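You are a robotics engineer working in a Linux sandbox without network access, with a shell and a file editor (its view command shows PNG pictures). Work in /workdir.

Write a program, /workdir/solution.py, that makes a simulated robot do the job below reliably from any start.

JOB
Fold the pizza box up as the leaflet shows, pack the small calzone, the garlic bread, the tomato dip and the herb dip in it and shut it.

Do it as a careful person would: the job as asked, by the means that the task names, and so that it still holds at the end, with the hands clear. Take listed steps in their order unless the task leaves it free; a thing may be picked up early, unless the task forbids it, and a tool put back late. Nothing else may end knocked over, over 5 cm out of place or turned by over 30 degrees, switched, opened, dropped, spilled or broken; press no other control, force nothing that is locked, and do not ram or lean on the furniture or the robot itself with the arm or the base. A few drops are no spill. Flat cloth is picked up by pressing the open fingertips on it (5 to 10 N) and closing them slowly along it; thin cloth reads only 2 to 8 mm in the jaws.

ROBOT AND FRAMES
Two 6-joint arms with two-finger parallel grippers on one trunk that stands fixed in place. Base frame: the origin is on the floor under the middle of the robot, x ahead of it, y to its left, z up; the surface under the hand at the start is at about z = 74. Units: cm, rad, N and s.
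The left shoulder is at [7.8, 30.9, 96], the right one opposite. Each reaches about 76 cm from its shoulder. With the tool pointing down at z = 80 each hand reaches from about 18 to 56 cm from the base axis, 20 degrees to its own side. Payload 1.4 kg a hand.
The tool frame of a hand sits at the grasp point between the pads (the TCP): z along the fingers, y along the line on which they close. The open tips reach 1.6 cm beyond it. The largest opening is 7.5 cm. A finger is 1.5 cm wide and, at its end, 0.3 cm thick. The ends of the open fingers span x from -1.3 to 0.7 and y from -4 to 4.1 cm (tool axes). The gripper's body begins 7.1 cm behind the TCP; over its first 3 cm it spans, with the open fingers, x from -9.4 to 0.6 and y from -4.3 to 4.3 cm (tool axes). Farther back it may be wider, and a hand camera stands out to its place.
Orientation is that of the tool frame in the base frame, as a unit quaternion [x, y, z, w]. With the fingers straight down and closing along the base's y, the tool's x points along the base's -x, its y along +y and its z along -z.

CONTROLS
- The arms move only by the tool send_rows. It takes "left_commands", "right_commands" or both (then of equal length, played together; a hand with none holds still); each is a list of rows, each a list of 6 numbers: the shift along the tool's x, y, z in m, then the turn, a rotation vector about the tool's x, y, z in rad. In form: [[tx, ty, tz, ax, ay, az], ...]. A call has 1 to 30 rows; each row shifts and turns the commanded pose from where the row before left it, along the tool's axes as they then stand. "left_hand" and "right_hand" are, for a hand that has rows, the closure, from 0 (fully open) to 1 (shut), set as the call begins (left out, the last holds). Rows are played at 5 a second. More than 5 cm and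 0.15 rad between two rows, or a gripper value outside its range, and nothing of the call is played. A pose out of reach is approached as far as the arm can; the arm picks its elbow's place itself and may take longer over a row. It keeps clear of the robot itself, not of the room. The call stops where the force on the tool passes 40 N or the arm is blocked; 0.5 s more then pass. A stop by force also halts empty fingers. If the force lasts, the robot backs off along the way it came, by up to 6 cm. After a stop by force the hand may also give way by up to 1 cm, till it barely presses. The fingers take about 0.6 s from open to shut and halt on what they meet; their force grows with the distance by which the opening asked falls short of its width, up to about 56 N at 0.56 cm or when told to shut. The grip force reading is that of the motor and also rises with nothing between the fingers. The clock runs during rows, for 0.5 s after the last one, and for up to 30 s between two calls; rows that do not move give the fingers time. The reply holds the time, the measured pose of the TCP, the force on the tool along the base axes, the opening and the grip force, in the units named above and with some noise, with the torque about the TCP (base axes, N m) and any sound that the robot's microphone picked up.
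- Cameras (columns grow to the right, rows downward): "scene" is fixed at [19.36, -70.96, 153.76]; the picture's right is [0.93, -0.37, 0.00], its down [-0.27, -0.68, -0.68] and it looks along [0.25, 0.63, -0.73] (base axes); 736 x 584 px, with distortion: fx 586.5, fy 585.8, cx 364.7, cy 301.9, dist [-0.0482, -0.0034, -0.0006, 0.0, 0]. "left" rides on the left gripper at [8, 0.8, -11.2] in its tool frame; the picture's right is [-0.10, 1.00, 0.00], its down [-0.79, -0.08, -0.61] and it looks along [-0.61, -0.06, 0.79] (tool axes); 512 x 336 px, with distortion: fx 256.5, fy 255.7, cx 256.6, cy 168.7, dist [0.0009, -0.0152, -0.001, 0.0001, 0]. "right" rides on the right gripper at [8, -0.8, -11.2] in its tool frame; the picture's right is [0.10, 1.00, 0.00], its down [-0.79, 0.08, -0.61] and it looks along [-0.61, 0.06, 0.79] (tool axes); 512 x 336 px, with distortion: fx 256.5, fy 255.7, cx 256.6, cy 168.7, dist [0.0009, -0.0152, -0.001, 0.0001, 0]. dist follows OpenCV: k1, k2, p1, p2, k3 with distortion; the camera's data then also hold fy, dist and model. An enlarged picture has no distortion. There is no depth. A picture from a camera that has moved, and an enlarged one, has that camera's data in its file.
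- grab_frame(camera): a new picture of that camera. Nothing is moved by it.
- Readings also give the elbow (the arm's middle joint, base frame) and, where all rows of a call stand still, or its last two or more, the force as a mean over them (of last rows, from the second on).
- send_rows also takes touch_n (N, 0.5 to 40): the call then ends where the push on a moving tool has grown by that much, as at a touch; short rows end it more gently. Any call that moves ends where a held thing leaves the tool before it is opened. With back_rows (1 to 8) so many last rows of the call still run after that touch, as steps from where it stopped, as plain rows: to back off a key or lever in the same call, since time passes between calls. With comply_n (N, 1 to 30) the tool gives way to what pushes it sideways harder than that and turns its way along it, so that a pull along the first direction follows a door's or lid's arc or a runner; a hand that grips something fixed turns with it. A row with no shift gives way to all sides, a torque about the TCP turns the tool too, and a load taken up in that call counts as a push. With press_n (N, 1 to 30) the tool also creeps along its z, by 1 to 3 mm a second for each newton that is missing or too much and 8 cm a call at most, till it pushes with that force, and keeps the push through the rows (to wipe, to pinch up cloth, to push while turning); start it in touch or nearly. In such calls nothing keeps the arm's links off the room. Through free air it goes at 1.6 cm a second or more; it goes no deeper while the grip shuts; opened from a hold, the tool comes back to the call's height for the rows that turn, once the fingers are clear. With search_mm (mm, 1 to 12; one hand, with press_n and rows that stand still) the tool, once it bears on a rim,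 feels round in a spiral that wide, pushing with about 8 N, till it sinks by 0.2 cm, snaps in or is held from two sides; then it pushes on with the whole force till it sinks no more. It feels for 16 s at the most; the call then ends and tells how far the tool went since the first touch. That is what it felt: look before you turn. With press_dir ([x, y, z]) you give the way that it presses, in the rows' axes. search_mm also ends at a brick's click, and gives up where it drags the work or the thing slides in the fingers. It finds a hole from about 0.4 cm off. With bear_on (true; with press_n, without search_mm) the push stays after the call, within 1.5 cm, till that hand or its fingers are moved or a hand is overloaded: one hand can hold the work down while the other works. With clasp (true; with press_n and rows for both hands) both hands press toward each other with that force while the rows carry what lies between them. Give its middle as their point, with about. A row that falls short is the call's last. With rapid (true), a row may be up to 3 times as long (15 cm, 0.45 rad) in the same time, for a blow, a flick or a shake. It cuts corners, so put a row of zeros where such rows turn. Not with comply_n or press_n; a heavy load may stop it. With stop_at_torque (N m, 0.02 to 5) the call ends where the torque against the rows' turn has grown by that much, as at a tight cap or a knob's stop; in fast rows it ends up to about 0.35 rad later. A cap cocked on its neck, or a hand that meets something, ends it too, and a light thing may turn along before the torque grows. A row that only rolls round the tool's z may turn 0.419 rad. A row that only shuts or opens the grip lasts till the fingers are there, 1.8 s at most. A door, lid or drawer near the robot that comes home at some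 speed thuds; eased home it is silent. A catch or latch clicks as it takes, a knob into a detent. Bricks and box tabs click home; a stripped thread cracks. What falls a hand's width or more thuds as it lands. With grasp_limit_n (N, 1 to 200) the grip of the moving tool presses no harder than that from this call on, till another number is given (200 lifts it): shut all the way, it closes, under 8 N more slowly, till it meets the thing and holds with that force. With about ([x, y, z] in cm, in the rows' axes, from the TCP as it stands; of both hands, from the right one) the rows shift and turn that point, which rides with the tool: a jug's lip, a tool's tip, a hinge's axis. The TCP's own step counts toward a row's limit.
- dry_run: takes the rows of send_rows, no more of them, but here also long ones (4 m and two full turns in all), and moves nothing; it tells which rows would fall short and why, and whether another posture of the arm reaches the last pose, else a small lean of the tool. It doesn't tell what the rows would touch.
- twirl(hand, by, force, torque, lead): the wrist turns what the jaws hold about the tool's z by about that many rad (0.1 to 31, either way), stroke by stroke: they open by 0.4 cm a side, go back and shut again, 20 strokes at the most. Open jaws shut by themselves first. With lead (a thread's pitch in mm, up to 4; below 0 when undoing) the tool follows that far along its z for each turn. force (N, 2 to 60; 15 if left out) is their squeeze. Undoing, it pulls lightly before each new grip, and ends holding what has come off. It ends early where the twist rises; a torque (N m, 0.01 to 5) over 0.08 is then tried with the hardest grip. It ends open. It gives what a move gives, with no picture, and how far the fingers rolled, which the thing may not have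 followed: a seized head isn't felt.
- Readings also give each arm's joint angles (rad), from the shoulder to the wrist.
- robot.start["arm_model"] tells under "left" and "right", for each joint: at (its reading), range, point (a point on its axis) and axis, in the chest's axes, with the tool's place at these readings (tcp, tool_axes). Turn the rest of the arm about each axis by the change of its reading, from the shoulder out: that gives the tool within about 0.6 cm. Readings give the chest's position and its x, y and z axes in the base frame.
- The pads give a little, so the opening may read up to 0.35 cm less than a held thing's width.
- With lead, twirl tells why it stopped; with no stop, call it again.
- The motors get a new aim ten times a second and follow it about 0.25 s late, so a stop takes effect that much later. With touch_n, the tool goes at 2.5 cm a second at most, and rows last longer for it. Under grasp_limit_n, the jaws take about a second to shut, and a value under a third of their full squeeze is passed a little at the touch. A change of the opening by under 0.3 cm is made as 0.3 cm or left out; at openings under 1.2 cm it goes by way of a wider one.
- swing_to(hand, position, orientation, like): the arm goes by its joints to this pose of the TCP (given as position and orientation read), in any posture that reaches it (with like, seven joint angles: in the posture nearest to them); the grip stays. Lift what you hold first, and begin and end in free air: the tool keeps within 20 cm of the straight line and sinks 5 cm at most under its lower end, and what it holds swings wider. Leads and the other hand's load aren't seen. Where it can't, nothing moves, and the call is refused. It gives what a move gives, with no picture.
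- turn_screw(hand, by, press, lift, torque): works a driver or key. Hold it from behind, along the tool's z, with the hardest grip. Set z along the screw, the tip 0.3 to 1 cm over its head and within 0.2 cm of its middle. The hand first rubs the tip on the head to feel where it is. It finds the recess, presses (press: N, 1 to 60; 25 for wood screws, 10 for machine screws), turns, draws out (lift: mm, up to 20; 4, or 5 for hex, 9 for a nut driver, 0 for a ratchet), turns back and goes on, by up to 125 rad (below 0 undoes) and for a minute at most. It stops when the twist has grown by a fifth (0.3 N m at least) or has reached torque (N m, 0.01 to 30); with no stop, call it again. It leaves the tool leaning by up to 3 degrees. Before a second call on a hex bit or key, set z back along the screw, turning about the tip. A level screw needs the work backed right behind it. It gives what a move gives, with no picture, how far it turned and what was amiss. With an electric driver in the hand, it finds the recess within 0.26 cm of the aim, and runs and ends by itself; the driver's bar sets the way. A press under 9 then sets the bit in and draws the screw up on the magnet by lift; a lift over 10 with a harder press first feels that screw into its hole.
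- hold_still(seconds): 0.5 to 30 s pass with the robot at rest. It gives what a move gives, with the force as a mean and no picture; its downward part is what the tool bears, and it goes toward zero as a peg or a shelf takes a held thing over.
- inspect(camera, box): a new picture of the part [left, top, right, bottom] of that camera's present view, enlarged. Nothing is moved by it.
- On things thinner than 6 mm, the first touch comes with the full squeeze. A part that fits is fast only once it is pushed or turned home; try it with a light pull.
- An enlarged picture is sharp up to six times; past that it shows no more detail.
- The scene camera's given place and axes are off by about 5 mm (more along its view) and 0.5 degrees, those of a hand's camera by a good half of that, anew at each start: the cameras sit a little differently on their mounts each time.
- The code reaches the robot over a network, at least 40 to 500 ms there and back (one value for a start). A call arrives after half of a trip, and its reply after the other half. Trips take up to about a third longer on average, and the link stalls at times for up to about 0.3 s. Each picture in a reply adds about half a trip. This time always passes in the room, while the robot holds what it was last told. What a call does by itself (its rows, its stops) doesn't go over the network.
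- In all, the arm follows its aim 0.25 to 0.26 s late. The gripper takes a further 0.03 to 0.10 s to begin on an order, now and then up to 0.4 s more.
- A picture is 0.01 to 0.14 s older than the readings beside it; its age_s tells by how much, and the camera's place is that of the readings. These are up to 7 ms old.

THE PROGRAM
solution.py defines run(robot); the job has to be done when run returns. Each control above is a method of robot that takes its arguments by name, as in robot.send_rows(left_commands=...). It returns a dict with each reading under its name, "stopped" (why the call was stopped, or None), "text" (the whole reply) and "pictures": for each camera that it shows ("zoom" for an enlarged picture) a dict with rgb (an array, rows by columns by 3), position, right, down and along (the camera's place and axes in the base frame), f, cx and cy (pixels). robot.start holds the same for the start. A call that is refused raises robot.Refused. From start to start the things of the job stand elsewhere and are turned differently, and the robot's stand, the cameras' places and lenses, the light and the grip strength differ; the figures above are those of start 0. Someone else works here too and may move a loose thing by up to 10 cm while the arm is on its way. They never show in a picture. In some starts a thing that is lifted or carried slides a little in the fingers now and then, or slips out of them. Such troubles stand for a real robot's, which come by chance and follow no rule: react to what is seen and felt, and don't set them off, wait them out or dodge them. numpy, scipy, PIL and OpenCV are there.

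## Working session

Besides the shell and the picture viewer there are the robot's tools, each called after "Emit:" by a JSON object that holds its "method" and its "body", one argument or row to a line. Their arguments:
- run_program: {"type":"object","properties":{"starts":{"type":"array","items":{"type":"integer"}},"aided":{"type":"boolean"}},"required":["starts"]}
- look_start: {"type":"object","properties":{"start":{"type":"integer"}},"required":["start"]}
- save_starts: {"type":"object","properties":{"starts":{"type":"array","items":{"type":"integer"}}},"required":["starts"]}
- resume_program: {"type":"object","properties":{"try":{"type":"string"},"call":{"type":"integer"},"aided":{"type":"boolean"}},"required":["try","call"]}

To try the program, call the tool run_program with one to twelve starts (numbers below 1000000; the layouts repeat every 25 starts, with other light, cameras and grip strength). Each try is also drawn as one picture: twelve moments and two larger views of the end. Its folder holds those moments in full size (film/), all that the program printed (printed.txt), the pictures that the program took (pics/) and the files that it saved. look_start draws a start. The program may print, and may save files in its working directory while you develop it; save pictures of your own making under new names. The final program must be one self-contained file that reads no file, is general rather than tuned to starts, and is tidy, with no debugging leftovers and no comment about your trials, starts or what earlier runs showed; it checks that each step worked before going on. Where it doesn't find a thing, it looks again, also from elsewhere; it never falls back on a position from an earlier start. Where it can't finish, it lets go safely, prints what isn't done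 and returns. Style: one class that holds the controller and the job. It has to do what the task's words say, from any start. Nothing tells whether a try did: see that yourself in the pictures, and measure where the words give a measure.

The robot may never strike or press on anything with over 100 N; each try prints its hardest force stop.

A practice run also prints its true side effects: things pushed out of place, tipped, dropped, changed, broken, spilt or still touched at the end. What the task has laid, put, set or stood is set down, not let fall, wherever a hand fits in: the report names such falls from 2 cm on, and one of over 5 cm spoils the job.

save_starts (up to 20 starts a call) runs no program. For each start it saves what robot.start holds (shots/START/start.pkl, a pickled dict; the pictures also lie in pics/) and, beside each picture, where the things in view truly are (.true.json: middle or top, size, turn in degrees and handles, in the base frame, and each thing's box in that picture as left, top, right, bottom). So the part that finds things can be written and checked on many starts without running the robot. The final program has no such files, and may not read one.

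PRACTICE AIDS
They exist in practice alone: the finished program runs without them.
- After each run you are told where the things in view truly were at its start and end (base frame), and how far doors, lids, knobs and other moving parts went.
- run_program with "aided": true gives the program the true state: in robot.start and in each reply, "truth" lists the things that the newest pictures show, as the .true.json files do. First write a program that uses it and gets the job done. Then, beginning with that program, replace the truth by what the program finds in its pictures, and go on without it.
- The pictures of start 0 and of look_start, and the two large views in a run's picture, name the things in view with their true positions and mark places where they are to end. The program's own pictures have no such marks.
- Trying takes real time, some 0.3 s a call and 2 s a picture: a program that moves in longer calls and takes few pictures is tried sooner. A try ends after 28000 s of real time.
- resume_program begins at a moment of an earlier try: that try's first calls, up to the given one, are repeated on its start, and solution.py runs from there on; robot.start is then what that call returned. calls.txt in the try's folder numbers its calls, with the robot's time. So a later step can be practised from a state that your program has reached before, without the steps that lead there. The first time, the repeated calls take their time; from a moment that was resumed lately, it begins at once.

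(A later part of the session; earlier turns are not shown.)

```bash
cd /workdir && cat src/a_geom.py
```

```text
"""Folds the pizza box, packs it and shuts it. Lengths in cm, angles in degrees, joints in rad."""
import itertools
from types import SimpleNamespace

import cv2
import numpy as np
from scipy.sparse.csgraph import dijkstra
from scipy.spatial.distance import cdist
from scipy.spatial.transform import Rotation

HANDS = ('left', 'right')
OTHER = {'left': 'right', 'right': 'left'}
TABLE = 74.0
EX, EY, UP = np.eye(3)


# ---------------------------------------------------------------- poses (4 x 4 matrices)

def vec(*values):
    return np.array(values, float)


def unit(v):
    return v / np.linalg.norm(v, axis=-1, keepdims=True)


def cos(degrees):
    return np.cos(np.radians(degrees))


def sin(degrees):
    return np.sin(np.radians(degrees))


def shift(*offset):
    pose = np.eye(4)
    pose[:3, 3] = np.ravel(offset)
    return pose


def spin(rotvec, about=(0, 0, 0)):
    """The turn by one or many rotation vectors (rad) about a point."""
    pose = np.tile(np.eye(4), np.shape(rotvec)[:-1] + (1, 1))
    pose[..., :3, :3] = Rotation.from_rotvec(rotvec).as_matrix()
    pose[..., :3, 3] = about - pose[..., :3, :3] @ about
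    return pose


def turn(axis, degrees, about=(0, 0, 0)):
    return spin(np.radians(degrees) * axis, about)


def rotvec_of(pose):
    return Rotation.from_matrix(pose[..., :3, :3]).as_rotvec()


def apply(pose, points):
    return np.asarray(points) @ pose[:3, :3].T + pose[:3, 3]


def on_table(x, y, yaw=0.0):
    return shift(x, y, TABLE) @ turn(UP, yaw)


def yaw_of(pose):
    return np.degrees(np.arctan2(pose[1, 0], pose[0, 0]))


def difference(a, b):
    """Shift and rotation vector, in the base axes, that lead from pose a to pose b."""
    return np.concatenate([b[..., :3, 3] - a[..., :3, 3], rotvec_of(b @ np.linalg.inv(a))], -1)


def nudge(pose, step):
    return shift(step[:3]) @ spin(step[3:], pose[:3, 3]) @ pose


# ---------------------------------------------------------------- the arms

JOINTS = [0, 1, 3, 4, 5, 6]  # the third of the seven readings is no joint
STIFFNESS = vec(80, 80, 80, 10, 10, 10) * 100  # N cm per rad
FRICTION = vec(6.5, 30, 19, 20.5, 17, 13) / 1000  # how far a moving joint trails its aim
TIP = 1.6  # the fingertips lie this far beyond the TCP
OPEN = 7.5
# The hand as balls in the tool frame: x, z, radius for a finger; x, y, z, radius for the rest.
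FINGER_BALLS = vec(
    (0, 1.3, .3), (0, .5, .35), (-1.2, .5, .35), (0, -.5, .4), (-1.2, -.5, .4), (-2.4, -.5, .4),
    (-.1, -1.8, .65), (-1.8, -1.8, .65), (-3.5, -1.8, .65),
    (-.3, -3.2, .95), (-2.2, -3.2, .95), (-4, -3.2, .95), (-5.7, -3.5, .95),
    (-.5, -5, 1.4), (-2.5, -5, 1.4), (-4.5, -5, 1.4), (-6.7, -4.7, 1.4), (-8.8, -4.8, 1.4))
PALM_BALLS = vec(
    *[(x, y, -7.5, 1.7) for x in (-8, -5.6, -3.2, -.8) for y in (-3, 0, 3)],
    *[(-4.4, 0, z, 3.1) for z in (-10.5, -13.5, -16.5)], (-8.3, 0, -10.5, 2),
    (1, 0, -11.7, 1), (3.3, 0, -11.7, 1), (5.6, 0, -11.7, 1), (8.6, 0, -11.7, 2.4))
TIP_OUTLINE = vec(*[(x, side * y, z) for side in (1, -1) for x, y, z in (
    (.5, .3, TIP), (-.6, .3, TIP), (.5, .6, .3), (-2, .6, .3))])


def arm_from(model, chest):
    """The geometry of an arm from its entry in arm_model."""
    arm = SimpleNamespace(at=np.array(model['at'])[JOINTS], tool=shift(model['tcp'] + chest))
    arm.low, arm.high = np.array(model['range'])[JOINTS].T
    point = arm.point = np.array(model['point'])[JOINTS] + chest
    axis = arm.axis = unit(np.array(model['axis'])[JOINTS])
    arm.tool[:3, :3] = Rotation.from_matrix(np.transpose(model['tool_axes'])).as_matrix()
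    wrist = point[4] + axis[4] * ((point[5] - point[4]) @ axis[4])
    arm.wrist = apply(np.linalg.inv(arm.tool), wrist)
    arm.flaws = np.tile(np.eye(4), (6, 1, 1))
    arm.sag = np.zeros(4)
    fore = apply(spin(axis[2] * .24), unit(point[3] - point[2]))
    out = unit(point[4] - wrist)
    rods = [(1, point[1], point[2], 4.3, 7),
            (1, point[2] - 1.5 * axis[2], point[2] + 1.5 * axis[2], 5, 2),
            (2, point[3] - 21 * fore, point[3] - 18 * fore, 5, 2),
            (2, point[3] - 15 * fore, point[3], 3.8, 6),
            (2, point[3] - 1.5 * axis[2], point[3] + 1.5 * axis[2], 3.9, 2),
            (3, wrist + 4.5 * out, wrist + 7.5 * out, 3.8, 2),
            (3, (point[3] + point[4]) / 2, point[4], 3.8, 1)]
    arm.ball_link = [link for link, _, _, _, count in rods for _ in range(count)]
    arm.balls = vec(*[(*p, r) for _, a, b, r, count in rods for p in np.linspace(a, b, count)])
    return arm


def links(arm, q, flawed=False):
    """For each row of joint angles, how the six links have moved from the model's posture."""
    q = np.atleast_2d(q)
    pose, poses = np.eye(4), []
    for i in range(6):
        if flawed:
            pose = pose @ arm.flaws[i]
        pose = pose @ spin(np.outer(q[:, i] - arm.at[i], arm.axis[i]), arm.point[i])
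        poses.append(pose)
    return np.stack(poses, 1)


def joint_lines(arm, q):
    """Points and axes of the joints, and the pose of the tool."""
    moved = links(arm, q)
    points = np.einsum('nkij,kj->nki', moved[..., :3, :3], arm.point) + moved[..., :3, 3]
    return points, np.einsum('nkij,kj->nki', moved[..., :3, :3], arm.axis), moved[:, 5] @ arm.tool


def jacobian(arm, q, at=(0, 0, 0)):
    points, axes, tool = joint_lines(arm, q)
    place = tool[:, :3, :3] @ at + tool[:, :3, 3]
    return np.concatenate([np.cross(axes, place[:, None] - points), axes], -1).swapaxes(1, 2)


def weight_torques(arm, q):
    """The torque of the arm's own weight on joints 2 to 5 (N m)."""
    points, axes, tool = joint_lines(arm, q)
    hand = (2 * points[:, 5:] + tool[:, None, :3, 3]) / 3
    middles = np.concatenate([(points[:, 1:5] + points[:, 2:6]) / 2, hand], 1)
    masses = np.triu(np.ones((4, 5))) * vec(1.3, 1, .45, .4, .7)
    levers = masses @ middles - masses.sum(1)[:, None] * points[:, 1:5]
    return .098 * np.sum(np.cross(levers, -UP) * axes[:, 1:5], -1)


def read_pose(arm, q):
    """The tool's pose as the robot reckons it."""
    return links(arm, q)[:, 5] @ arm.tool


def true_pose(arm, q):
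    """The tool's pose with the flaws that the cameras have shown."""
    q = np.array(q, ndmin=2)
    q[:, 1:5] += weight_torques(arm, q) * arm.sag
    return links(arm, q, flawed=True)[:, 5] @ arm.tool


def solve(arm, poses):
    """Joint angles of the flawless arm for tool poses, and the reach that is left over."""
    poses = np.concatenate([[arm.tool], np.reshape(poses, (-1, 4, 4))])
    x, y, z = poses[:, :3, 0], poses[:, :3, 1], poses[:, :3, 2]
    wrist = poses[:, :3, :3] @ arm.wrist + poses[:, :3, 3] - arm.point[0]
    outward = unit(wrist * (1, 1, 0))
    across = np.cross(UP, outward)
    fifth = unit(np.cross(z, across))

    def flat(v, ahead=outward):
        return np.sum(v * ahead, -1) + 1j * v[..., 2]

    shoulder, elbow, fourth = flat(arm.point[1:4] - arm.point[0], outward[0])
    pitch = flat(fifth) / flat(fifth)[0]
    span = flat(wrist) + (fourth - flat(wrist)[0]) * pitch - shoulder
    upper, fore, length = abs(elbow - shoulder), abs(fourth - elbow), abs(span)
    rise = np.angle(span) + np.arccos(
        np.clip((upper ** 2 + length ** 2 - fore ** 2) / (2 * upper * length), -1, 1))
    slope = np.angle(span - upper * np.exp(1j * rise))
    q = np.stack([
        np.arctan2(outward[:, 1], outward[:, 0]) * arm.axis[0, 2],
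        -rise, rise - slope, slope - np.angle(pitch),
        np.arcsin(np.sum(z * across, 1)) * np.sign(arm.axis[4] @ fifth[0]),
        np.arctan2(np.sum(fifth * y, 1), -np.sum(fifth * x, 1)) * np.sign(arm.axis[5] @ z[0])], 1)
    return q[1:] - q[0] + arm.at, (upper + fore - length)[1:]


def solve_true(arm, poses):
    """Joint readings at which the real arm has its tool at these poses."""
    poses = np.reshape(poses, (-1, 4, 4))
    q = solve(arm, poses)[0]
    weight = vec(1, 1, 1, 15, 15, 15)[:, None]
    for _ in range(6):
        miss = difference(true_pose(arm, q), poses)[..., None] * weight
        slope = (jacobian(arm, q) * weight).swapaxes(1, 2)
        step = np.linalg.solve(slope @ slope.swapaxes(1, 2) + .5 * np.eye(6), slope @ miss)
        q = np.clip(q + step[..., 0].clip(-.2, .2), arm.low + .01, arm.high - .01)
    return q


def balls(arm, q, width):
    """The arm as balls: their middles for each posture, their radii and the room each likes."""
    x, z, radius = FINGER_BALLS.T
    fingers = [np.c_[x, side * (width / 2 + .8 * radius), z, radius] for side in (1, -1)]
    hand = np.vstack([PALM_BALLS] + fingers)
    middles = np.vstack([arm.balls[:, :3], apply(arm.tool, hand[:, :3])])
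    moved = links(arm, q)[:, arm.ball_link + [5] * len(hand)]
    room = np.r_[np.full(len(arm.balls), 3.0), np.clip(.25 * (TIP - hand[:, 2]), .5, 3)]
    return SimpleNamespace(
        middle=np.einsum('nkij,kj->nki', moved[..., :3, :3], middles) + moved[..., :3, 3],
        radius=np.r_[arm.balls[:, 3], hand[:, 3]], room=room,
        at_tip=np.r_[np.zeros(len(arm.balls), bool), hand[:, 2] > 0])


def block(pose, low, high):
    """An obstacle: a cuboid between two corners, given in the frame of a pose."""
    return np.linalg.inv(pose @ shift(np.add(low, high) / 2)), np.subtract(high, low) / 2


def block_distance(solid, points):
    beyond = np.abs(apply(solid[0], points)) - solid[1]
    return np.sqrt(np.square(np.maximum(beyond, 0)).sum(-1))


def finger_pose(point, tilt=0.0, lean=0.0, roll=0.0, width=0.0):
    """A tool pointing down with the tip of its -y finger at a point, closing along y.

    tilt swings the fingertips toward +y, lean toward -x, and roll turns the hand round them.
    """
    axes = np.eye(4)
    axes[:3, :3] = Rotation.from_euler('XYZ', (tilt, lean + 180, -roll), degrees=True).as_matrix()
    return shift(point + width / 2 * vec(0, cos(tilt), sin(tilt)) - TIP * axes[:3, 2]) @ axes


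# ---------------------------------------------------------------- the box

CARD = .27


def box_panels():
    """The flat blank: origin in the middle of the base, y toward the lid, z up."""
    panels = {}

    def add(name, parent, pivot, outward, corners):
        corners = np.c_[corners, np.full(len(corners), CARD / 2)]
        pivot, outward = vec(*pivot, CARD / 2), vec(*outward, 0)
        hinge = shift(pivot)
        hinge[:3, :2] = np.transpose([np.cross(UP, outward), -outward])
        panels[name] = SimpleNamespace(parent=parent, hinge=hinge, corners=corners,
                                       length=((corners - pivot) @ outward).max())

    def both(*half):
        return list(half) + [(-x, y) for x, y in reversed(half)]

    add('base', None, (0, 0), (0, -1), both((9.65, -10.18), (9.65, 10.17)))
    add('front', 'base', (0, -10.18), (0, -1), both((9.8, -15.05), (9.8, -10.18)))
    add('top', 'front', (0, -15.05), (0, -1), both((9.36, -15.75), (9.4, -15.05)))
    add('inner', 'top', (0, -15.75), (0, -1), both(
        (3.55, -20.4), (3.75, -20.7), (6.85, -20.7), (7.08, -20.4), (9.05, -20.4), (9.36, -15.75)))
    add('back', 'base', (0, 10.17), (0, 1), both((9.68, 10.17), (9.68, 15.04)))
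    add('lid', 'back', (0, 15.04), (0, 1), both((9.27, 15.04), (9.27, 34.36)))
    add('flap', 'lid', (0, 34.36), (0, 1), both((8.72, 34.36), (7.55, 38.57)))
    for name, s in (('left', -1), ('right', 1)):
        side, flip = name + ' side', vec(s, 1)
        add(side, 'base', (9.65 * s, 0), (s, 0),
            flip * [(9.65, -9.82), (14.52, -9.82), (14.52, 9.82), (9.65, 9.82)])
        add(name + ' front ear', side, (12.17 * s, -9.82), (0, -1), flip * [
            (9.98, -15.77), (13.25, -15.77), (14.35, -13.75), (14.35, -9.82), (9.98, -9.82)])
        add(name + ' back ear', side, (12.17 * s, 9.82), (0, 1), flip * [
            (9.98, 9.82), (14.35, 9.82), (14.35, 13.5), (13.28, 15.53), (9.98, 15.53)])
        add(name + ' wing', 'lid', (9.2 * s, 26.3), (s, 0), flip * [
            (9.2, 15.75), (10.1, 16.05), (10.95, 16.7), (11.7, 17.6), (12.4, 18.7), (13.3, 20.35),
            (13.3, 32.25), (9.2, 33.75)])
    return panels


PANELS = box_panels()


def panel_poses(box, folds):
    """For each panel, the pose that takes the flat blank's coordinates to where it stands."""
    poses = {None: box}
    for name, panel in PANELS.items():
        crease = turn(panel.hinge[:3, 0], -folds.get(name, 0), panel.hinge[:3, 3])
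        poses[name] = poses[panel.parent] @ crease
    return poses


def polar(along, angle, radius):
    """A point of a panel folded by an angle, in the frame of its hinge (y points inward)."""
    return vec(along, -radius * cos(angle), radius * sin(angle))


FRONT = ('front', 'top', 'inner')
SCOOP_GAP = 3.2  # how high an edge is lifted for a finger to go under it
ARC = (35, 60, 90, 120, 150)  # a crease keeps a right angle only after being bent to its end
EAR_ARC = (-20, 20, 55, 90, 115, 142)
# Rolling the inner wall in: y and z of the inner fingertip, tilt, opening, and force in y and z.
ROLL = ((-10, 10, 25, 5.5, 0, 0), (-9.3, 4.3, 25, 5.5, 0, 0), (-5.9, 5.7, 25, 5.5, 0, 0),
        (-3, 7.8, 22, 5.5, 1.5, .5), (0, 8.5, 20, 5.5, 2, 0), (2, 8.3, 20, 5.5, 2.5, -.5),
        (3.3, 7.1, 20, 5.5, 2, -2), (3.7, 5.2, 20, 5.5, 1.5, -3),
        (3.7, 4.2, 14, 4.2, 2, -3), (3.2, 3.1, 7, 3.4, 2, -3), (2.3, 2.2, 0, 2.4, 2, -2),
        (1.2, 1.8, 0, 1.3, 2, 0))
```

```bash
cd /workdir && cat src/c_motion.py
```

```text
# ---------------------------------------------------------------- the controller and the job

ROBOT_BODY = [block(np.eye(4), (-10, -46, 84), (16.7, 46, 88)),
              block(np.eye(4), (-8, -8, 0), (8, 8, 84)),
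              block(np.eye(4), (-8, -4, 88), (3, 4, 160))]
TABLE_TOP = block(np.eye(4), (-200, -200, 0), (200, 200, TABLE))
TOO_TIGHT = .75  # 0 is ample room or play, 1 is a touch or a joint at its end


def option(poses, width=0.0, cost=0.0, **notes):
    """One way for a hand to do a step."""
    return SimpleNamespace(poses=np.array(poses), width=width, cost=cost, **notes)


def tightness_cost(tightness):
    return 6 * np.maximum(tightness, 0) ** 2 + 30 * (tightness > TOO_TIGHT)


def crowding(a, b):
    """How tight it gets between two arms, over all their postures."""
    gaps = cdist(a.middle.reshape(-1, 3), b.middle.reshape(-1, 3))
    gaps = gaps.reshape(len(a.middle), -1, len(b.middle), len(b.radius)).min((0, 2))
    return 1 - (gaps - a.radius[:, None] - b.radius).min() / 4


class Job:
    def __init__(self, robot):
        self.robot = robot
        self.reading = robot.start
        self.arms = {}
        chest = np.array(robot.start['chest position'])
        for hand in HANDS:
            arm = self.arms[hand] = arm_from(robot.start['arm_model'][hand], chest)
            arm.goal = self.joints(hand)
            arm.command = read_pose(arm, arm.goal)[0]
            arm.lead, arm.force, arm.width = np.zeros(6), np.zeros(3), OPEN
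        self.box = None
        self.folds = {}
        self.things = {}
        self.table_edge = None
        self.front_hand, self.rear_hand = None, None
        self.random = np.random.default_rng(0)

    # ------------------------------------------------------------ moving

    def joints(self, hand):
        return np.array(self.reading[hand + '_joint angles'])[JOINTS]

    def pose(self, hand):
        return true_pose(self.arms[hand], self.joints(hand))[0]

    def goal(self, hand):
        return true_pose(self.arms[hand], self.arms[hand].goal)[0]

    def call(self, control, **arguments):
        reply = getattr(self.robot, control)(**arguments)
        if 'left_position' in reply:
            self.reading = reply
        return reply

    def send(self, aims, **settings):
        """Sends the arms through these joint aims, with the fingers at their set widths."""
        poses = {hand: np.concatenate([[arm.command], read_pose(
            arm, np.clip(aims[hand], arm.low + .003, arm.high - .003))])
            for hand, arm in self.arms.items() if hand in aims}
        steps = {hand: np.linalg.inv(p[:-1]) @ p[1:] for hand, p in poses.items()}
        parts = np.max([np.maximum(np.linalg.norm(s[:, :3, 3], axis=1) / 4.9,
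                                   np.linalg.norm(rotvec_of(s), axis=1) / .148)
                        for s in steps.values()], 0).astype(int) + 1
        rows = {hand: [np.r_[apply(spin(-w * k / n), step[:3, 3]) / 100, w] / n
                       for step, w, n in zip(s, rotvec_of(s), parts) for k in range(n)]
                for hand, s in steps.items()}
        for first in range(0, parts.sum(), 30):
            batch = {hand + '_commands': np.array(r[first:first + 30]).tolist()
                     for hand, r in rows.items()}
            if 'fall short' in self.call('dry_run', **batch)['text']:
                self.lose_track(aims, 'a move is out of reach')
            grips = {hand + '_hand': 1 - self.arms[hand].width / OPEN for hand in aims}
            reply = self.call('send_rows', **batch, **grips, **settings)
            if reply['stopped'] or 'out of reach' in reply['text']:
                self.lose_track(aims, 'a move was cut short: %s' % reply['stopped'])
        for hand in aims:
            self.arms[hand].command = poses[hand][-1]

    def lose_track(self, hands, why):
        """After a move that was not played out, goes on from where the arms are."""
        for hand in hands:
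            arm = self.arms[hand]
            arm.goal, arm.lead, arm.force = self.joints(hand), np.zeros(6), np.zeros(3)
            arm.command = read_pose(arm, arm.goal)[0]
        raise RuntimeError(why)

    def aims(self, hand, goals, forces):
        """Joint aims that lead the goals by the joints' friction and by the force to be given."""
        arm = self.arms[hand]
        aims = []
        for goal in goals:
            arm.lead = np.clip(arm.lead + (goal - arm.goal) * FRICTION / .002, -FRICTION, FRICTION)
            arm.goal = goal
            aims.append(goal + arm.lead)
        arm.force = forces[-1]
        levers = jacobian(arm, goals, TIP * UP)[:, :3]
        return aims + np.einsum('nij,ni->nj', levers, forces) / STIFFNESS

    def follow(self, hand, poses, force=None, width=None, pace=1.5, **settings):
        """Moves on straight lines through poses, pushing with one force or with one at each."""
        arm = self.arms[hand]
        poses = np.concatenate([[self.goal(hand)], np.reshape(poses, (-1, 4, 4))])
        forces = np.tile(arm.force, (len(poses), 1))
        if force is not None:
            forces[1:] = force
        if width is not None:
            arm.width = width
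        way, pushes = [], []
        for k, step in enumerate(difference(poses[:-1], poses[1:])):
            change = forces[k + 1] - forces[k]
            size = max(np.linalg.norm(step * (1, 1, 1, 14, 14, 14)) / pace, abs(change).max() / 6)
            for share in np.linspace(0, 1, int(size) + 2)[1:]:
                way.append(nudge(poses[k], step * share))
                pushes.append(forces[k] + change * share)
        self.send({hand: self.aims(hand, solve_true(arm, way), pushes)}, **settings)

    def push(self, hand, force):
        self.follow(hand, self.goal(hand), force)

    def grip(self, hand, width, rows=2, **settings):
        """Sets the opening and returns what it comes to."""
        arm = self.arms[hand]
        arm.width = width
        self.send({hand: self.aims(hand, [arm.goal] * rows, [arm.force] * rows)}, **settings)
        return self.reading[hand + '_grip_width']

    def settle(self, hand, within=.15):
        """Works the joints that friction holds off their goals closer to them."""
        arm = self.arms[hand]
        levers = jacobian(arm, arm.goal)[0, :3]
        for _ in range(4):
            miss = arm.goal - self.joints(hand)
            if np.linalg.norm(levers @ miss) < within:
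                break
            matters = abs(miss) * np.linalg.norm(levers, axis=0).clip(10) > within / 2
            lead = np.where(miss * arm.lead > 0, arm.lead + .9 * miss.clip(-.02, .02),
                            .85 * np.sign(miss) * FRICTION)
            arm.lead = np.where(matters, lead, arm.lead)
            self.grip(hand, arm.width, rows=1)

    # ------------------------------------------------------------ planning

    def solids(self, without=(), box=None, **folds):
        """All that the arms have to keep clear of."""
        named = dict(self.things)
        if self.box is not None:
            poses = panel_poses(self.box if box is None else box, {**self.folds, **folds})
            for name, panel in PANELS.items():
                named[name] = block(poses[name], panel.corners.min(0) - CARD / 2 * UP,
                                    panel.corners.max(0) + CARD / 2 * UP)
        return [TABLE_TOP] + [solid for name, solid in named.items() if name not in without]

    def tightness(self, hand, q, width, solids, tips=False):
        """For each posture, how tight it is at the joints' ends and among the solids."""
        arm = self.arms[hand]
        body = balls(arm, q, width)
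        gap = np.min([block_distance(solid, body.middle) for solid in solids], 0)
        for solid in ROBOT_BODY:
            gap[:, 3:] = np.minimum(gap[:, 3:], block_distance(solid, body.middle[:, 3:]))
        tight = (1 - (gap - body.radius) / body.room)[:, ~body.at_tip | tips].max(1)
        return np.maximum(tight, 1 - np.minimum(q - arm.low, arm.high - q).min(1) / .4), body

    def rate(self, hand, options, solids, frame=np.eye(4)):
        """The options, given in a frame, that the hand can carry out: the cheapest first."""
        arm = self.arms[hand]
        poses = frame @ np.array([way.poses for way in options])
        q, spare = solve(arm, poses)
        q, spare = q.reshape(len(options), -1, 6), spare.reshape(len(options), -1).min(1)
        fits = np.flatnonzero((spare > 1) & ((q > arm.low + .1) & (q < arm.high - .1)).all((1, 2)))
        if not len(fits):
            return []
        tight, body = self.tightness(hand, q[fits].reshape(-1, 6), options[0].width, solids)
        tight = np.maximum(tight.reshape(len(fits), -1).max(1), 1 - spare[fits] / 4)
        rated = []
        for k, t, middle in zip(fits, tight, np.split(body.middle, len(fits))):
            if t <= TOO_TIGHT:
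                way = SimpleNamespace(**vars(options[k]), hand=hand)
                way.poses, way.cost = poses[k], way.cost + tightness_cost(t)
                way.body = SimpleNamespace(middle=middle, radius=body.radius)
                rated.append(way)
        return sorted(rated, key=lambda way: way.cost)

    @staticmethod
    def best_beside(ways, body):
        """The best of the rated ways, and its cost, with the other arm where body says."""
        cost, best = np.inf, None
        for way in ways:
            if way.cost >= cost:
                break
            total = way.cost + tightness_cost(crowding(way.body, body))
            if total < cost:
                cost, best = total, way
        return cost, best

    def best_pair(self, holds, works):
        """The cost and the two ways that go best together."""
        best = np.inf, None, None
        for work in works[::len(works) // 3 + 1] if holds else []:
            for _ in range(2):
                hold = self.best_beside(holds, work.body)[1]
                cost, work = self.best_beside(works, hold.body)
            if cost + hold.cost < best[0]:
                best = cost + hold.cost, hold, work
            if best[0] < holds[0].cost + works[0].cost + .5:
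                break
        return best

    def body(self, hand):
        arm = self.arms[hand]
        return balls(arm, solve(arm, self.pose(hand))[0], arm.width)

    def travel(self, hand, pose, width=None, without=()):
        """Takes the hand to a pose on a way that keeps clear of everything."""
        arm = self.arms[hand]
        widest = max(arm.width, width or 0)
        solids, other = self.solids(without), self.body(OTHER[hand])

        def tightness(q):
            tight, body = self.tightness(hand, q, widest, solids, tips=True)
            gaps = np.linalg.norm(body.middle[:, :, None] - other.middle[0], axis=-1)
            return np.maximum(tight, 1 - (gaps - body.radius[:, None] - other.radius).min((1, 2)) / 4)

        def line(a, b, step):
            return np.linspace(a, b, int(abs(b - a).max() / step) + 2)[1:]

        ends = np.array([self.goal(hand), pose])
        lifted = [shift(0, 0, z) @ ends for z in (0, 4, 9, 15)]
        nodes = solve(arm, np.concatenate(lifted + [[self.rest_pose(hand)]]))[0]
        nodes[2:] = nodes[2:].clip(arm.low + .25, arm.high - .25)
        at_ends = tightness(nodes[:2])
        for spread, allowed in ((.2, .4), (.35, .55), (.5, TOO_TIGHT)):
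            seeds = nodes[self.random.integers(0, 9, (2, 60))]
            share = self.random.random((60, 1))
            extra = seeds[0] * share + seeds[1] * (1 - share) + self.random.normal(0, spread, (60, 6))
            nodes = np.vstack([nodes, extra[tightness(extra) < allowed]])
            weighted = nodes * (2, 2, 1.5, 1, 1, .5)
            lengths = cdist(weighted, weighted) + .05
            for _ in range(150):
                distance, before = dijkstra(lengths, indices=1, return_predecessors=True)
                if np.isinf(distance[0]):
                    break
                k, goals = 0, []
                while k != 1:
                    q = line(nodes[k], nodes[before[k]], .04)
                    near_end = (at_ends + .05 - cdist(q, nodes[:2])).max(1)
                    if np.any(tightness(q) > np.maximum(allowed, near_end)):
                        lengths[k, before[k]] = lengths[before[k], k] = np.inf
                        break
                    goals.extend(line(nodes[k], nodes[before[k]], .11))
                    k = before[k]
                else:
                    arm.width = arm.width if width is None else width
                    goals = solve_true(arm, read_pose(arm, goals))
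                    return self.send({hand: self.aims(hand, goals, np.zeros((len(goals), 3)))})
        raise RuntimeError('the %s hand finds no way' % hand)

    def rest_pose(self, hand):
        return finger_pose(vec(30, 1.2 * self.arms[hand].point[0, 1], TABLE + 19), lean=-10)

    def rest(self, hand):
        if np.linalg.norm(difference(self.goal(hand), self.rest_pose(hand))) > 1:
            self.travel(hand, self.rest_pose(hand))
```

```bash
cd /workdir && cat src/e_steps.py
```

```text
    # ------------------------------------------------------------ ways of holding and folding

    def hinge(self, name):
        """The frame of a panel's crease, in the frame of the box."""
        return panel_poses(np.eye(4), self.folds)[PANELS[name].parent] @ PANELS[name].hinge

    @staticmethod
    def press_options(points):
        """Shut fingers set down on the card."""
        angles = (-32, -16, 0, 16, 32)
        return [option([finger_pose(vec(x, y, z), tilt, lean, roll) for z in (3, CARD)],
                       cost=(tilt ** 2 + lean ** 2) / 1500)
                for (x, y), tilt, lean, roll in itertools.product(points, angles, angles, range(0, 360, 60))]

    def pinch_options(self, name, places, tip=2.0, top=5.0, tilts=(0, -10)):
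        """An upright wall taken by its faces: over it, at it, and lifted."""
        hinge = self.hinge(name)
        return [option([hinge @ finger_pose(polar(along, 90 - tilt, r), tilt, lean, roll)
                        for r in (top + 2, tip)], 5.0, lean ** 2 / 2000 + abs(tilt) / 30, wall=name)
                for along, tilt, lean, roll in itertools.product(places, tilts, range(-36, 37, 12), (0, 180))]

    def scoop_options(self, name, places):
        """One open finger goes under a lifted panel's edge and carries it up and over."""
        hinge, length = self.hinge(name), PANELS[name].length
        options = []
        for along, tilt, lean, roll in itertools.product(places, (16, 20), range(-30, 31, 10), (0, 180)):
            low = .8 + .6 * abs(sin(lean))
            inset = OPEN * sin(tilt) ** 2 + .3
            way = [(vec(along, y - length, z), t) for y, z, t in (
                (-1.5, 6, tilt), (-1.2, low, tilt), (inset, low, tilt), (1.4, low, 0),
                (.5 * length, .35 * length, -3), (length - .2, .45 * length, -3),
                (.4 * length, .4 * length, 5), (-.2, 1.6, 8))]
            way += [(polar(along, a, length - 1.4), 8 * (a < 90)) for a in ARC]
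            options.append(option([hinge @ finger_pose(p, t, lean, roll, OPEN) for p, t in way], OPEN,
                                  (20 - tilt) / 4 + lean ** 2 / 1200))
        return options

    def raise_options(self):
        """One finger takes the edge of the inner wall up from the table and stands the front up."""
        hinge = self.hinge('front')
        options = []
        for along, lean, last, roll in itertools.product((-8, -2, 2, 8), range(-30, 31, 10), (0, -10, -20), (0, 180)):
            way = [(vec(along, -10.6, z), 18) for z in (3, 0)]
            way += [(polar(along, a, r), t) for a, r, t in (
                (12, 9.9, 20), (26, 9.7, 26), (42, 9.2, 30), (60, 8.2, 25), (75, 6, 12))]
            poses = [finger_pose(p, t, lean, roll, 4.0) for p, t in way]
            poses.append(finger_pose(polar(along, 90 - last, 2.8), last, lean, roll))
            options.append(option(hinge @ poses, 4.0, lean ** 2 / 300 + abs(along) / 10 - last / 30))
        return options

    def flatten_options(self):
        """Shut fingers lay the front down again and keep it there."""
        hinge = self.hinge('front')
        way = ((80, 12), (68, 8.3), (45, 8.3), (22, 8.3), (1, 8.3))
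        return [option([hinge @ finger_pose(polar(along, a, r), tilt * (1 - a / 80), lean, roll) for a, r in way],
                       cost=(tilt ** 2 + lean ** 2) / 2000)
                for along, tilt, lean, roll in itertools.product(
                    (-7, 0, 7), (0, 18, 36), (-32, -16, 0, 16, 32), (0, 180, -30, 30, 150, 210))]

    def ear_options(self, name):
        """A fingertip sweeps an ear round into the box."""
        hinge = self.hinge(name)
        points = apply(hinge, [polar(.8 * np.sign(hinge[2, 0]), a, 3.9) for a in EAR_ARC])
        ahead = vec(*[(0, sin(a), cos(a)) for a in EAR_ARC]) @ hinge[:3, :3].T
        angles = (-30, -15, 0, 15, 30)
        options = []
        for tilt, lean, roll in itertools.product(angles, angles, range(0, 360, 45)):
            hand = finger_pose(np.zeros(3), tilt, lean, roll)
            outline = apply(hand, TIP_OUTLINE) * (1, 1, 0)
            weight = np.exp(3 * ahead @ outline.T)
            way = points - weight @ outline / weight.sum(1)[:, None]
            way = [way[0] + 4 * UP, *way, way[-2] + UP / 2, way[-2] + 4 * UP]
            options.append(option([shift(p) @ hand for p in way], cost=(tilt ** 2 + lean ** 2) / 1200
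                                  + (outline @ ahead[-1]).max() / 2))
        return options

    def roll_options(self):
        """One finger rolls the inner wall over the ears while the other backs the front wall."""
        hinge = self.hinge('front')
        options = []
        for along, lean, roll in itertools.product((-2, 0, 2), range(-30, 31, 10), (0, 180)):
            options.append(option([hinge @ finger_pose(vec(along, y, z), tilt, lean, roll, -width)
                                   for y, z, tilt, width, _, _ in ROLL], ROLL[0][3], lean ** 2 / 500))
        return options

    def choose(self, what, holds, works):
        cost, hold, work = self.best_pair(holds, works)
        if cost > 25:
            raise RuntimeError('the arms cannot get at ' + what)
        return hold, work

    def press(self, way, newtons=14):
        self.travel(way.hand, way.poses[0], 0)
        self.follow(way.hand, way.poses[1], pace=.7)
        self.push(way.hand, -newtons * UP)

    def lift_off(self, way):
        self.push(way.hand, 0)
        self.follow(way.hand, way.poses[0])

    def pinch(self, way):
        self.travel(way.hand, way.poses[0], way.width)
        self.follow(way.hand, way.poses[1])
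        self.settle(way.hand, .3)
        if self.grip(way.hand, 0, rows=3) < .1:
            raise RuntimeError('the %s is not in the fingers' % way.wall)

    def let_go(self, hand, rise):
        self.push(hand, 0)
        self.grip(hand, 5.0)
        self.follow(hand, shift(0, 0, rise) @ self.goal(hand))

    # ------------------------------------------------------------ the steps

    def raise_front(self):
        hand = self.front_hand
        points = itertools.product((-7, 0, 7), (0, 4))
        hold, work = self.choose(
            'the front wall',
            self.rate(self.rear_hand, self.press_options(points), self.solids(), self.box),
            self.rate(hand, self.raise_options(), self.solids(FRONT), self.box))
        self.rest(hand)
        self.press(hold)
        inward = self.box[:3, 1]
        for attempt in range(6):
            self.travel(hand, work.poses[0], work.width)
            self.follow(hand, shift(0, 0, .8) @ work.poses[1])
            self.settle(hand)
            self.follow(hand, work.poses[1], -3 * UP, pace=.3)
            self.note('planted', hand)
            self.follow(hand, shift(.5 * inward) @ work.poses[1], 3 * inward - UP, pace=.15)
            self.note('at edge', hand)
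            self.follow(hand, work.poses[2:5], [3 * inward, 3 * inward, 2 * inward], pace=3)
            self.note('lifted', hand)
            self.follow(hand, work.poses[5:], [2 * inward + UP, 3 * inward, 3 * inward])
            self.note('upright', hand)
            if self.grip(hand, 0, rows=3) > .1:
                break
            self.push(hand, 0)
        else:
            raise RuntimeError('the front wall does not come up')
        self.note('pinched', hand)
        self.folds['front'] = 90
        self.push(hand, 0)
        self.lift_off(hold)

    def carry(self, hand, target):
        """Slides the box, which the hand holds by a wall, to another place."""
        grasp = np.linalg.inv(self.box) @ self.pose(hand)
        self.follow(hand, target @ grasp, 0, pace=1)
        self.settle(hand, .3)
        self.box = target

    def scoop(self, name, handle, work, lift):
        """Folds a panel up while the handle hand lifts the card by a wall and then bears on it."""
        hand, hinge = work.hand, (self.box @ self.hinge(name))[:3, :3]
        held = self.goal(handle)
        self.travel(hand, work.poses[0], OPEN)
        self.follow(handle, lift @ held, 0, pace=1)
        self.follow(hand, work.poses[1])
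        self.settle(hand, .25)
        self.follow(hand, work.poses[2], pace=.7)
        self.note('under', hand, name)
        self.follow(handle, held, pace=1)
        self.push(handle, -14 * UP)
        self.note('down', hand)
        forces = [hinge @ vec(0, *f) for f in (
            (4, -2), (4.5, -1), (5, 0), (0, 0), (0, 0), (1, 0), (3, .5), (5.5, 0), (5.5, -3), (4.5, -5.5))]
        self.follow(hand, work.poses[3], forces[0], pace=1)
        self.note('low', hand)
        self.follow(hand, work.poses[4:6], forces[1:3], pace=1)
        self.note('up', hand)
        self.follow(hand, work.poses[6:8], forces[3:5], pace=1)
        self.note('back', hand)
        self.follow(hand, work.poses[8:], forces[5:], pace=1)
        self.note('over', hand)
        self.follow(hand, [work.poses[-2], work.poses[-3], work.poses[-4], shift(0, 0, 4) @ work.poses[-4]], 0)
        self.folds[name] = 80
        self.note('free', hand)

    def fold_ears(self):
        hold = None
        for name in [name for name in PANELS if 'ear' in name]:
            works = self.rate(self.rear_hand, self.ear_options(name), self.solids([name], front=0), self.box)
            cost, work = self.best_beside(works, self.body(self.front_hand)) if hold else (np.inf, None)
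            if cost > 5:
                if hold:
                    self.lift_off(hold)
                    self.folds['front'] = 20
                holds = self.rate(self.front_hand, self.flatten_options(), self.solids(FRONT), self.box)
                for way in holds:
                    way.body.middle = way.body.middle[-1:]
                hold, work = self.choose('the ' + name, holds, works)
                self.rest(self.rear_hand)
                self.travel(hold.hand, hold.poses[0], 0)
                self.follow(hold.hand, hold.poses[1:], pace=1.2)
                self.push(hold.hand, -16 * UP)
                self.folds['front'] = 0
                self.note('flat', hold.hand)
            self.travel(work.hand, work.poses[0], 0)
            self.follow(work.hand, work.poses[1:-2], pace=1.2)
            self.settle(work.hand, .4)
            self.note('ear', work.hand)
            self.follow(work.hand, work.poses[-2:])
            self.folds[name] = 80
        self.lift_off(hold)
        self.folds['front'] = 20
        self.note('off', hold.hand)

    def roll_front(self):
        hand = self.front_hand
        points = itertools.product((-4, 0, 4), (1, 5))
        hold, work = self.choose(
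            'the inner wall',
            self.rate(self.rear_hand, self.press_options(points), self.solids(), self.box),
            self.rate(hand, self.roll_options(), self.solids(FRONT + ('left front ear', 'right front ear')), self.box))
        self.press(hold)
        self.travel(hand, work.poses[0], work.width)
        forces = [self.box[:3, :3] @ (0, y, z) for *_, y, z in ROLL]
        for width, rows in itertools.groupby(range(1, len(ROLL)), lambda k: ROLL[k][3]):
            rows = list(rows)
            self.follow(hand, work.poses[rows], [forces[k] for k in rows], width, pace=1)
            self.note('roll', hand)
            self.call('grab_frame', camera=hand)
        self.grip(hand, 0, 6, grasp_limit_n=25)
        self.note('squeezed', hand)
        self.lift_off(hold)
```

```bash
cd /workdir && cat dev/dev.py dev/x1.py dev/build.py dev/r.sh dev/off.py dev/cam.py
```

```text
import pickle, base64, time, traceback
np.set_printoptions(precision=2, suppress=True, linewidth=200)
TRUE_NAME = {'front wall': 'front', 'wall top': 'top', 'inner wall': 'inner', 'back wall': 'back', 'lid flap': 'flap',
             'left lid wing': 'left wing', 'right lid wing': 'right wing'}
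def short(n): return ''.join(w[0] for w in n.split()) if ' ' in n else n[:2]
class Dev(Job):
    def __init__(s, robot):
        s.f = open('log.txt', 'w'); s.pics = []; s.truth = {}; s.marks = {}; s.calls = 0; s.shown = {}; s.done = []
        if STATE:
            s.__dict__.update(pickle.loads(base64.b64decode(STATE))); s.robot = robot; s.shown = {}
        else:
            Job.__init__(s, robot); s.keys = set(robot.start); s.take(robot.start)
            s.scene = {k: v for k, v in robot.start['pictures']['scene'].items() if k != 'rgb'}
    def P(s, *a): print(*a, file=s.f, flush=True)
    def take(s, r):
        for t in r.get('truth', []):
            n = t['name'].replace('pizza box ', ''); s.truth[TRUE_NAME.get(n, n)] = dict(t, t=s.calls)
        if 'truth' in r: s.tt = s.calls
    def call(s, control, **a):
        r = Job.call(s, control, **a); s.calls += 1; s.take(r)
        if r.get('pictures'): s.pics.append((s.calls, r['pictures'], {h: s.joints(h) for h in HANDS}, dict(s.truth)))
        if control != 'dry_run':
            for k in r:
                if k not in s.keys and not any(w in k for w in ('allow a turn', 'mean force', 'taken', 'times')): s.P('!!', s.calls, k, r[k])
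        elif 'fall short' in r['text']: s.P('DRY', r['text'][:400])
        return r
    def mark(s, name):
        s.done.append(name)
        s.marks[name] = pickle.dumps({k: v for k, v in s.__dict__.items() if k not in ('f', 'pics', 'marks', 'robot')})
        s.P('== %s: call %d, %.0f s' % (name, s.calls, s.reading['time_s']))
    def note(s, tag, hand=None, panel=None):
        out = [tag]
        if hand:
            B = np.linalg.inv(s.box); p = apply(B @ s.pose(hand), TIP * UP); g = apply(B @ s.goal(hand), TIP * UP)
            out += [hand[0], p.round(1), 'e', (p - g).round(1), 'F', (B[:3, :3] @ s.reading[hand + '_wrist_force']).round(0), 'w%.2f' % s.reading[hand + '_grip_width']]
        if panel in s.truth: out.append('z%.1f' % (s.truth[panel]['centre'][2] - 74))
        for n, t in s.truth.items():
            v = '%.0f' % (t['now'] + .01) if 'now' in t else '%s/%.0f/%.0f' % (t['centre'], t['yaw'], t['tilt']) if n == 'pizza box' else '0'
            v = '0' if v == '-0' else v
            if s.shown.get(n, '0') != v: out.append('%s=%s' % (short(n), v)); s.shown[n] = v
        s.P(*[' '.join(str(o).split()) for o in out])
    def choose(s, what, holds, works):
        t = time.time(); h, w = Job.choose(s, what, holds, works)
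        s.P('plan', what, len(holds), len(works), 'hold %.1f work %.1f crowd %.2f' % (h.cost, w.cost, crowding(h.body, w.body)))
        return h, w
    def zoom(s, P=(0, 0, 3), size=40):
        p = s.scene; d = apply(s.box, P) - p['position']; z = d @ p['along']
        u = p['f'] * (d @ p['right']) / z + p['cx']; v = p['f'] * (d @ p['down']) / z + p['cy']; w = p['f'] * size / z / 2
        s.call('inspect', camera='scene', box=[int(max(0, u - w)), int(max(0, v - w * .8)), int(min(736, u + w)), int(min(584, v + w * .8))])
    def true_box(s):
        t = s.truth; c = np.array(t['pizza box']['centre']); now = t['pizza box']['t']
        L = {'left side': (-9.65, 0), 'right side': (9.65, 0), 'front': (0, -10.18), 'back': (0, 10.17)}
        z = sum(complex(*(np.array(t[n]['pivot']) - c)[:2]) * complex(*v).conjugate() for n, v in L.items() if n in t and t[n]['t'] == now)
        return on_table(c[0], c[1], np.degrees(np.angle(z + 100 * np.exp(1j * np.radians(t['pizza box']['yaw'])))))
    def cheat(s, pic=True):
        if pic: s.call('grab_frame', camera='scene')
        s.box = s.true_box()
        for n in PANELS:
            if n in s.truth and s.truth[n]['t'] == s.tt: s.folds[n] = s.truth[n]['now']
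    def use_cal(s, CAL):
        for h in HANDS:
            a = s.arms[h]; x = np.array(CAL[h])
            refs = [EX, UP, a.point[2] - a.point[1], a.point[3] - a.point[2], a.axis[3], a.axis[4]]
            for i in range(6):
                ax = a.axis[i]; u = unit(refs[i] - ax * (ax @ refs[i])); F = np.array([u, np.cross(ax, u), ax]).T
                a.flaws[i] = shift(F @ x[6 * i:6 * i + 3]) @ spin(F @ x[6 * i + 3:6 * i + 6], a.point[i])
            a.sag = x[36:40]
def run(robot):
    s = Dev(robot)
    try:
        for step in STEPS:
            if step.__name__ not in s.done: step(s); s.mark(step.__name__)
    except Exception:
        s.P(traceback.format_exc()[-900:]); s.call('grab_frame', camera='scene'); s.note('end')
    finally:
        pickle.dump(s.marks, open('marks.pkl', 'wb')); pickle.dump(s.pics, open('pics.pkl', 'wb'))
def begin(s):
    s.use_cal(CAL); s.cheat(False); s.front_hand, s.rear_hand = 'right', 'left'; s.table_edge = 25.5
    s.things['leaflet'] = block(on_table(64.4, -7, -3) @ turn(EY, 20), (0, -22, 0), (3, 22, 35))
    for n, size in (('tomato dip', (2.5, 2.5, 3)), ('herb dip', (2.5, 2.5, 3)), ('small calzone', (5.2, 2.7, 4)), ('garlic bread', (5.2, 2.3, 3.4))):
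        t = s.truth[n]; s.things[n] = block(on_table(*t['centre'][:2], t['yaw']), (-size[0], -size[1], 0), size)
    s.rest('left'); s.rest('right')
def front(s):
    s.raise_front(); s.cheat()
def sides(s):
    s.rest('left')
    for name, pose in (('left side', on_table(43, -11, 0)), ('right side', on_table(37, -6, 32))):
        s.carry('right', pose); s.cheat(); s.note('carried', 'right')
        ways = s.rate('left', s.scoop_options(name, (-2, 0, 2)), s.solids([name]), s.box)
        cost, work = s.best_beside(ways, s.body('right')); s.P(name, len(ways), cost)
        y = apply(np.linalg.inv(s.box) @ work.poses[2], TIP * UP)[1]
        s.scoop(name, 'right', work, shift(0, 0, 2.8 + .25 * (y + 10))); s.cheat(); s.note('seen')
def ears(s):
    s.carry('right', on_table(42, -9, 10)); s.let_go('right', 9); s.cheat(); s.note('let go')
    s.fold_ears(); s.rest('left'); s.rest('right'); s.zoom(); s.cheat(False); s.note('seen')
def front2(s):
    s.raise_front(); s.let_go('right', 9); s.rest('left'); s.rest('right'); s.zoom(); s.cheat(False); s.note('seen')
def roll(s):
    s.roll_front(); s.let_go('right', 6); s.rest('left'); s.rest('right'); s.zoom(); s.cheat(False); s.note('seen')
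STEPS = [begin, front, sides, ears, front2, roll]
# usage: build.py exp.py [run mark]
import sys,glob,pickle,base64
src=''.join(open(f).read() for f in sorted(glob.glob('/workdir/src/[a-y]_*.py')))
state=''
if len(sys.argv)>2:
    d=glob.glob('/workdir/runs/%s*'%sys.argv[2])[0];m=pickle.load(open(d+'/marks.pkl','rb'))[sys.argv[3]]
    state=base64.b64encode(m).decode();print(d,'call',pickle.loads(m)['calls'])
open('/workdir/solution.py','w').write(src+'\nSTATE=%r\n'%state+open('/workdir/dev/dev.py').read()+open('/workdir/dev/cal_0.py').readline()+open(sys.argv[1]).read())
#!/bin/bash
cd /workdir; d=$(ls -d runs/* | tail -1); grep -v '^ *[~^]*$' $d/log.txt; tail -1 $d/calls.txt; dev/last.sh ${1:-4} ${2:-400} $3 >/dev/null
import glob,pickle,time,sys
exec(''.join(open(f).read() for f in sorted(glob.glob('/workdir/src/[a-y]_*.py'))))
np.set_printoptions(precision=1,suppress=True,linewidth=200)
def job(n=0): return Job(SimpleNamespace(start=pickle.load(open(f'/workdir/shots/{n}/start.pkl','rb'))))
import numpy as np, cv2
def project(p,P):
    d=np.asarray(P,float)-p['position']
    z=d@p['along']; x=d@p['right']/z; y=d@p['down']/z
    if 'dist' in p:
        k1,k2,p1,p2,k3=p['dist']; r2=x*x+y*y
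        s=1+k1*r2+k2*r2*r2+k3*r2**3
        x,y=x*s+2*p1*x*y+p2*(r2+2*x*x), y*s+p1*(r2+2*y*y)+2*p2*x*y
    return np.stack([p['f']*x+p['cx'],p.get('fy',p['f'])*y+p['cy']],-1)
def ray(p,uv):
    uv=np.asarray(uv,float).reshape(-1,1,2)
    K=np.array([[p['f'],0,p['cx']],[0,p.get('fy',p['f']),p['cy']],[0,0,1]])
    xy=cv2.undistortPoints(uv,K,np.array(p.get('dist',np.zeros(5)),float)).reshape(-1,2)
    return xy[:,:1]*p['right']+xy[:,1:]*p['down']+p['along']
def on_z(p,uv,z):
    r=ray(p,uv); return p['position']+r*((z-p['position'][2])/r[:,2:])
def ortho(pics,P):
    acc=np.zeros(P.shape[:2]+(3,),np.uint8)
    for p in pics:
        uv=project(p,P).astype(np.float32); h,w=p['rgb'].shape[:2]
        ok=(uv[...,0]>1)&(uv[...,0]<w-2)&(uv[...,1]>1)&(uv[...,1]<h-2)
        im=cv2.remap(p['rgb'],uv[...,0],uv[...,1],cv2.INTER_LINEAR)
        acc[ok]=im[ok]
    return acc
def loadpic(f):
    import json
    from PIL import Image
    d=json.load(open(f[:-4]+'.json'))
    for k in ('position','right','down','along'): d[k]=np.array(d[k])
    d['rgb']=np.array(Image.open(f).convert('RGB')); return d
```

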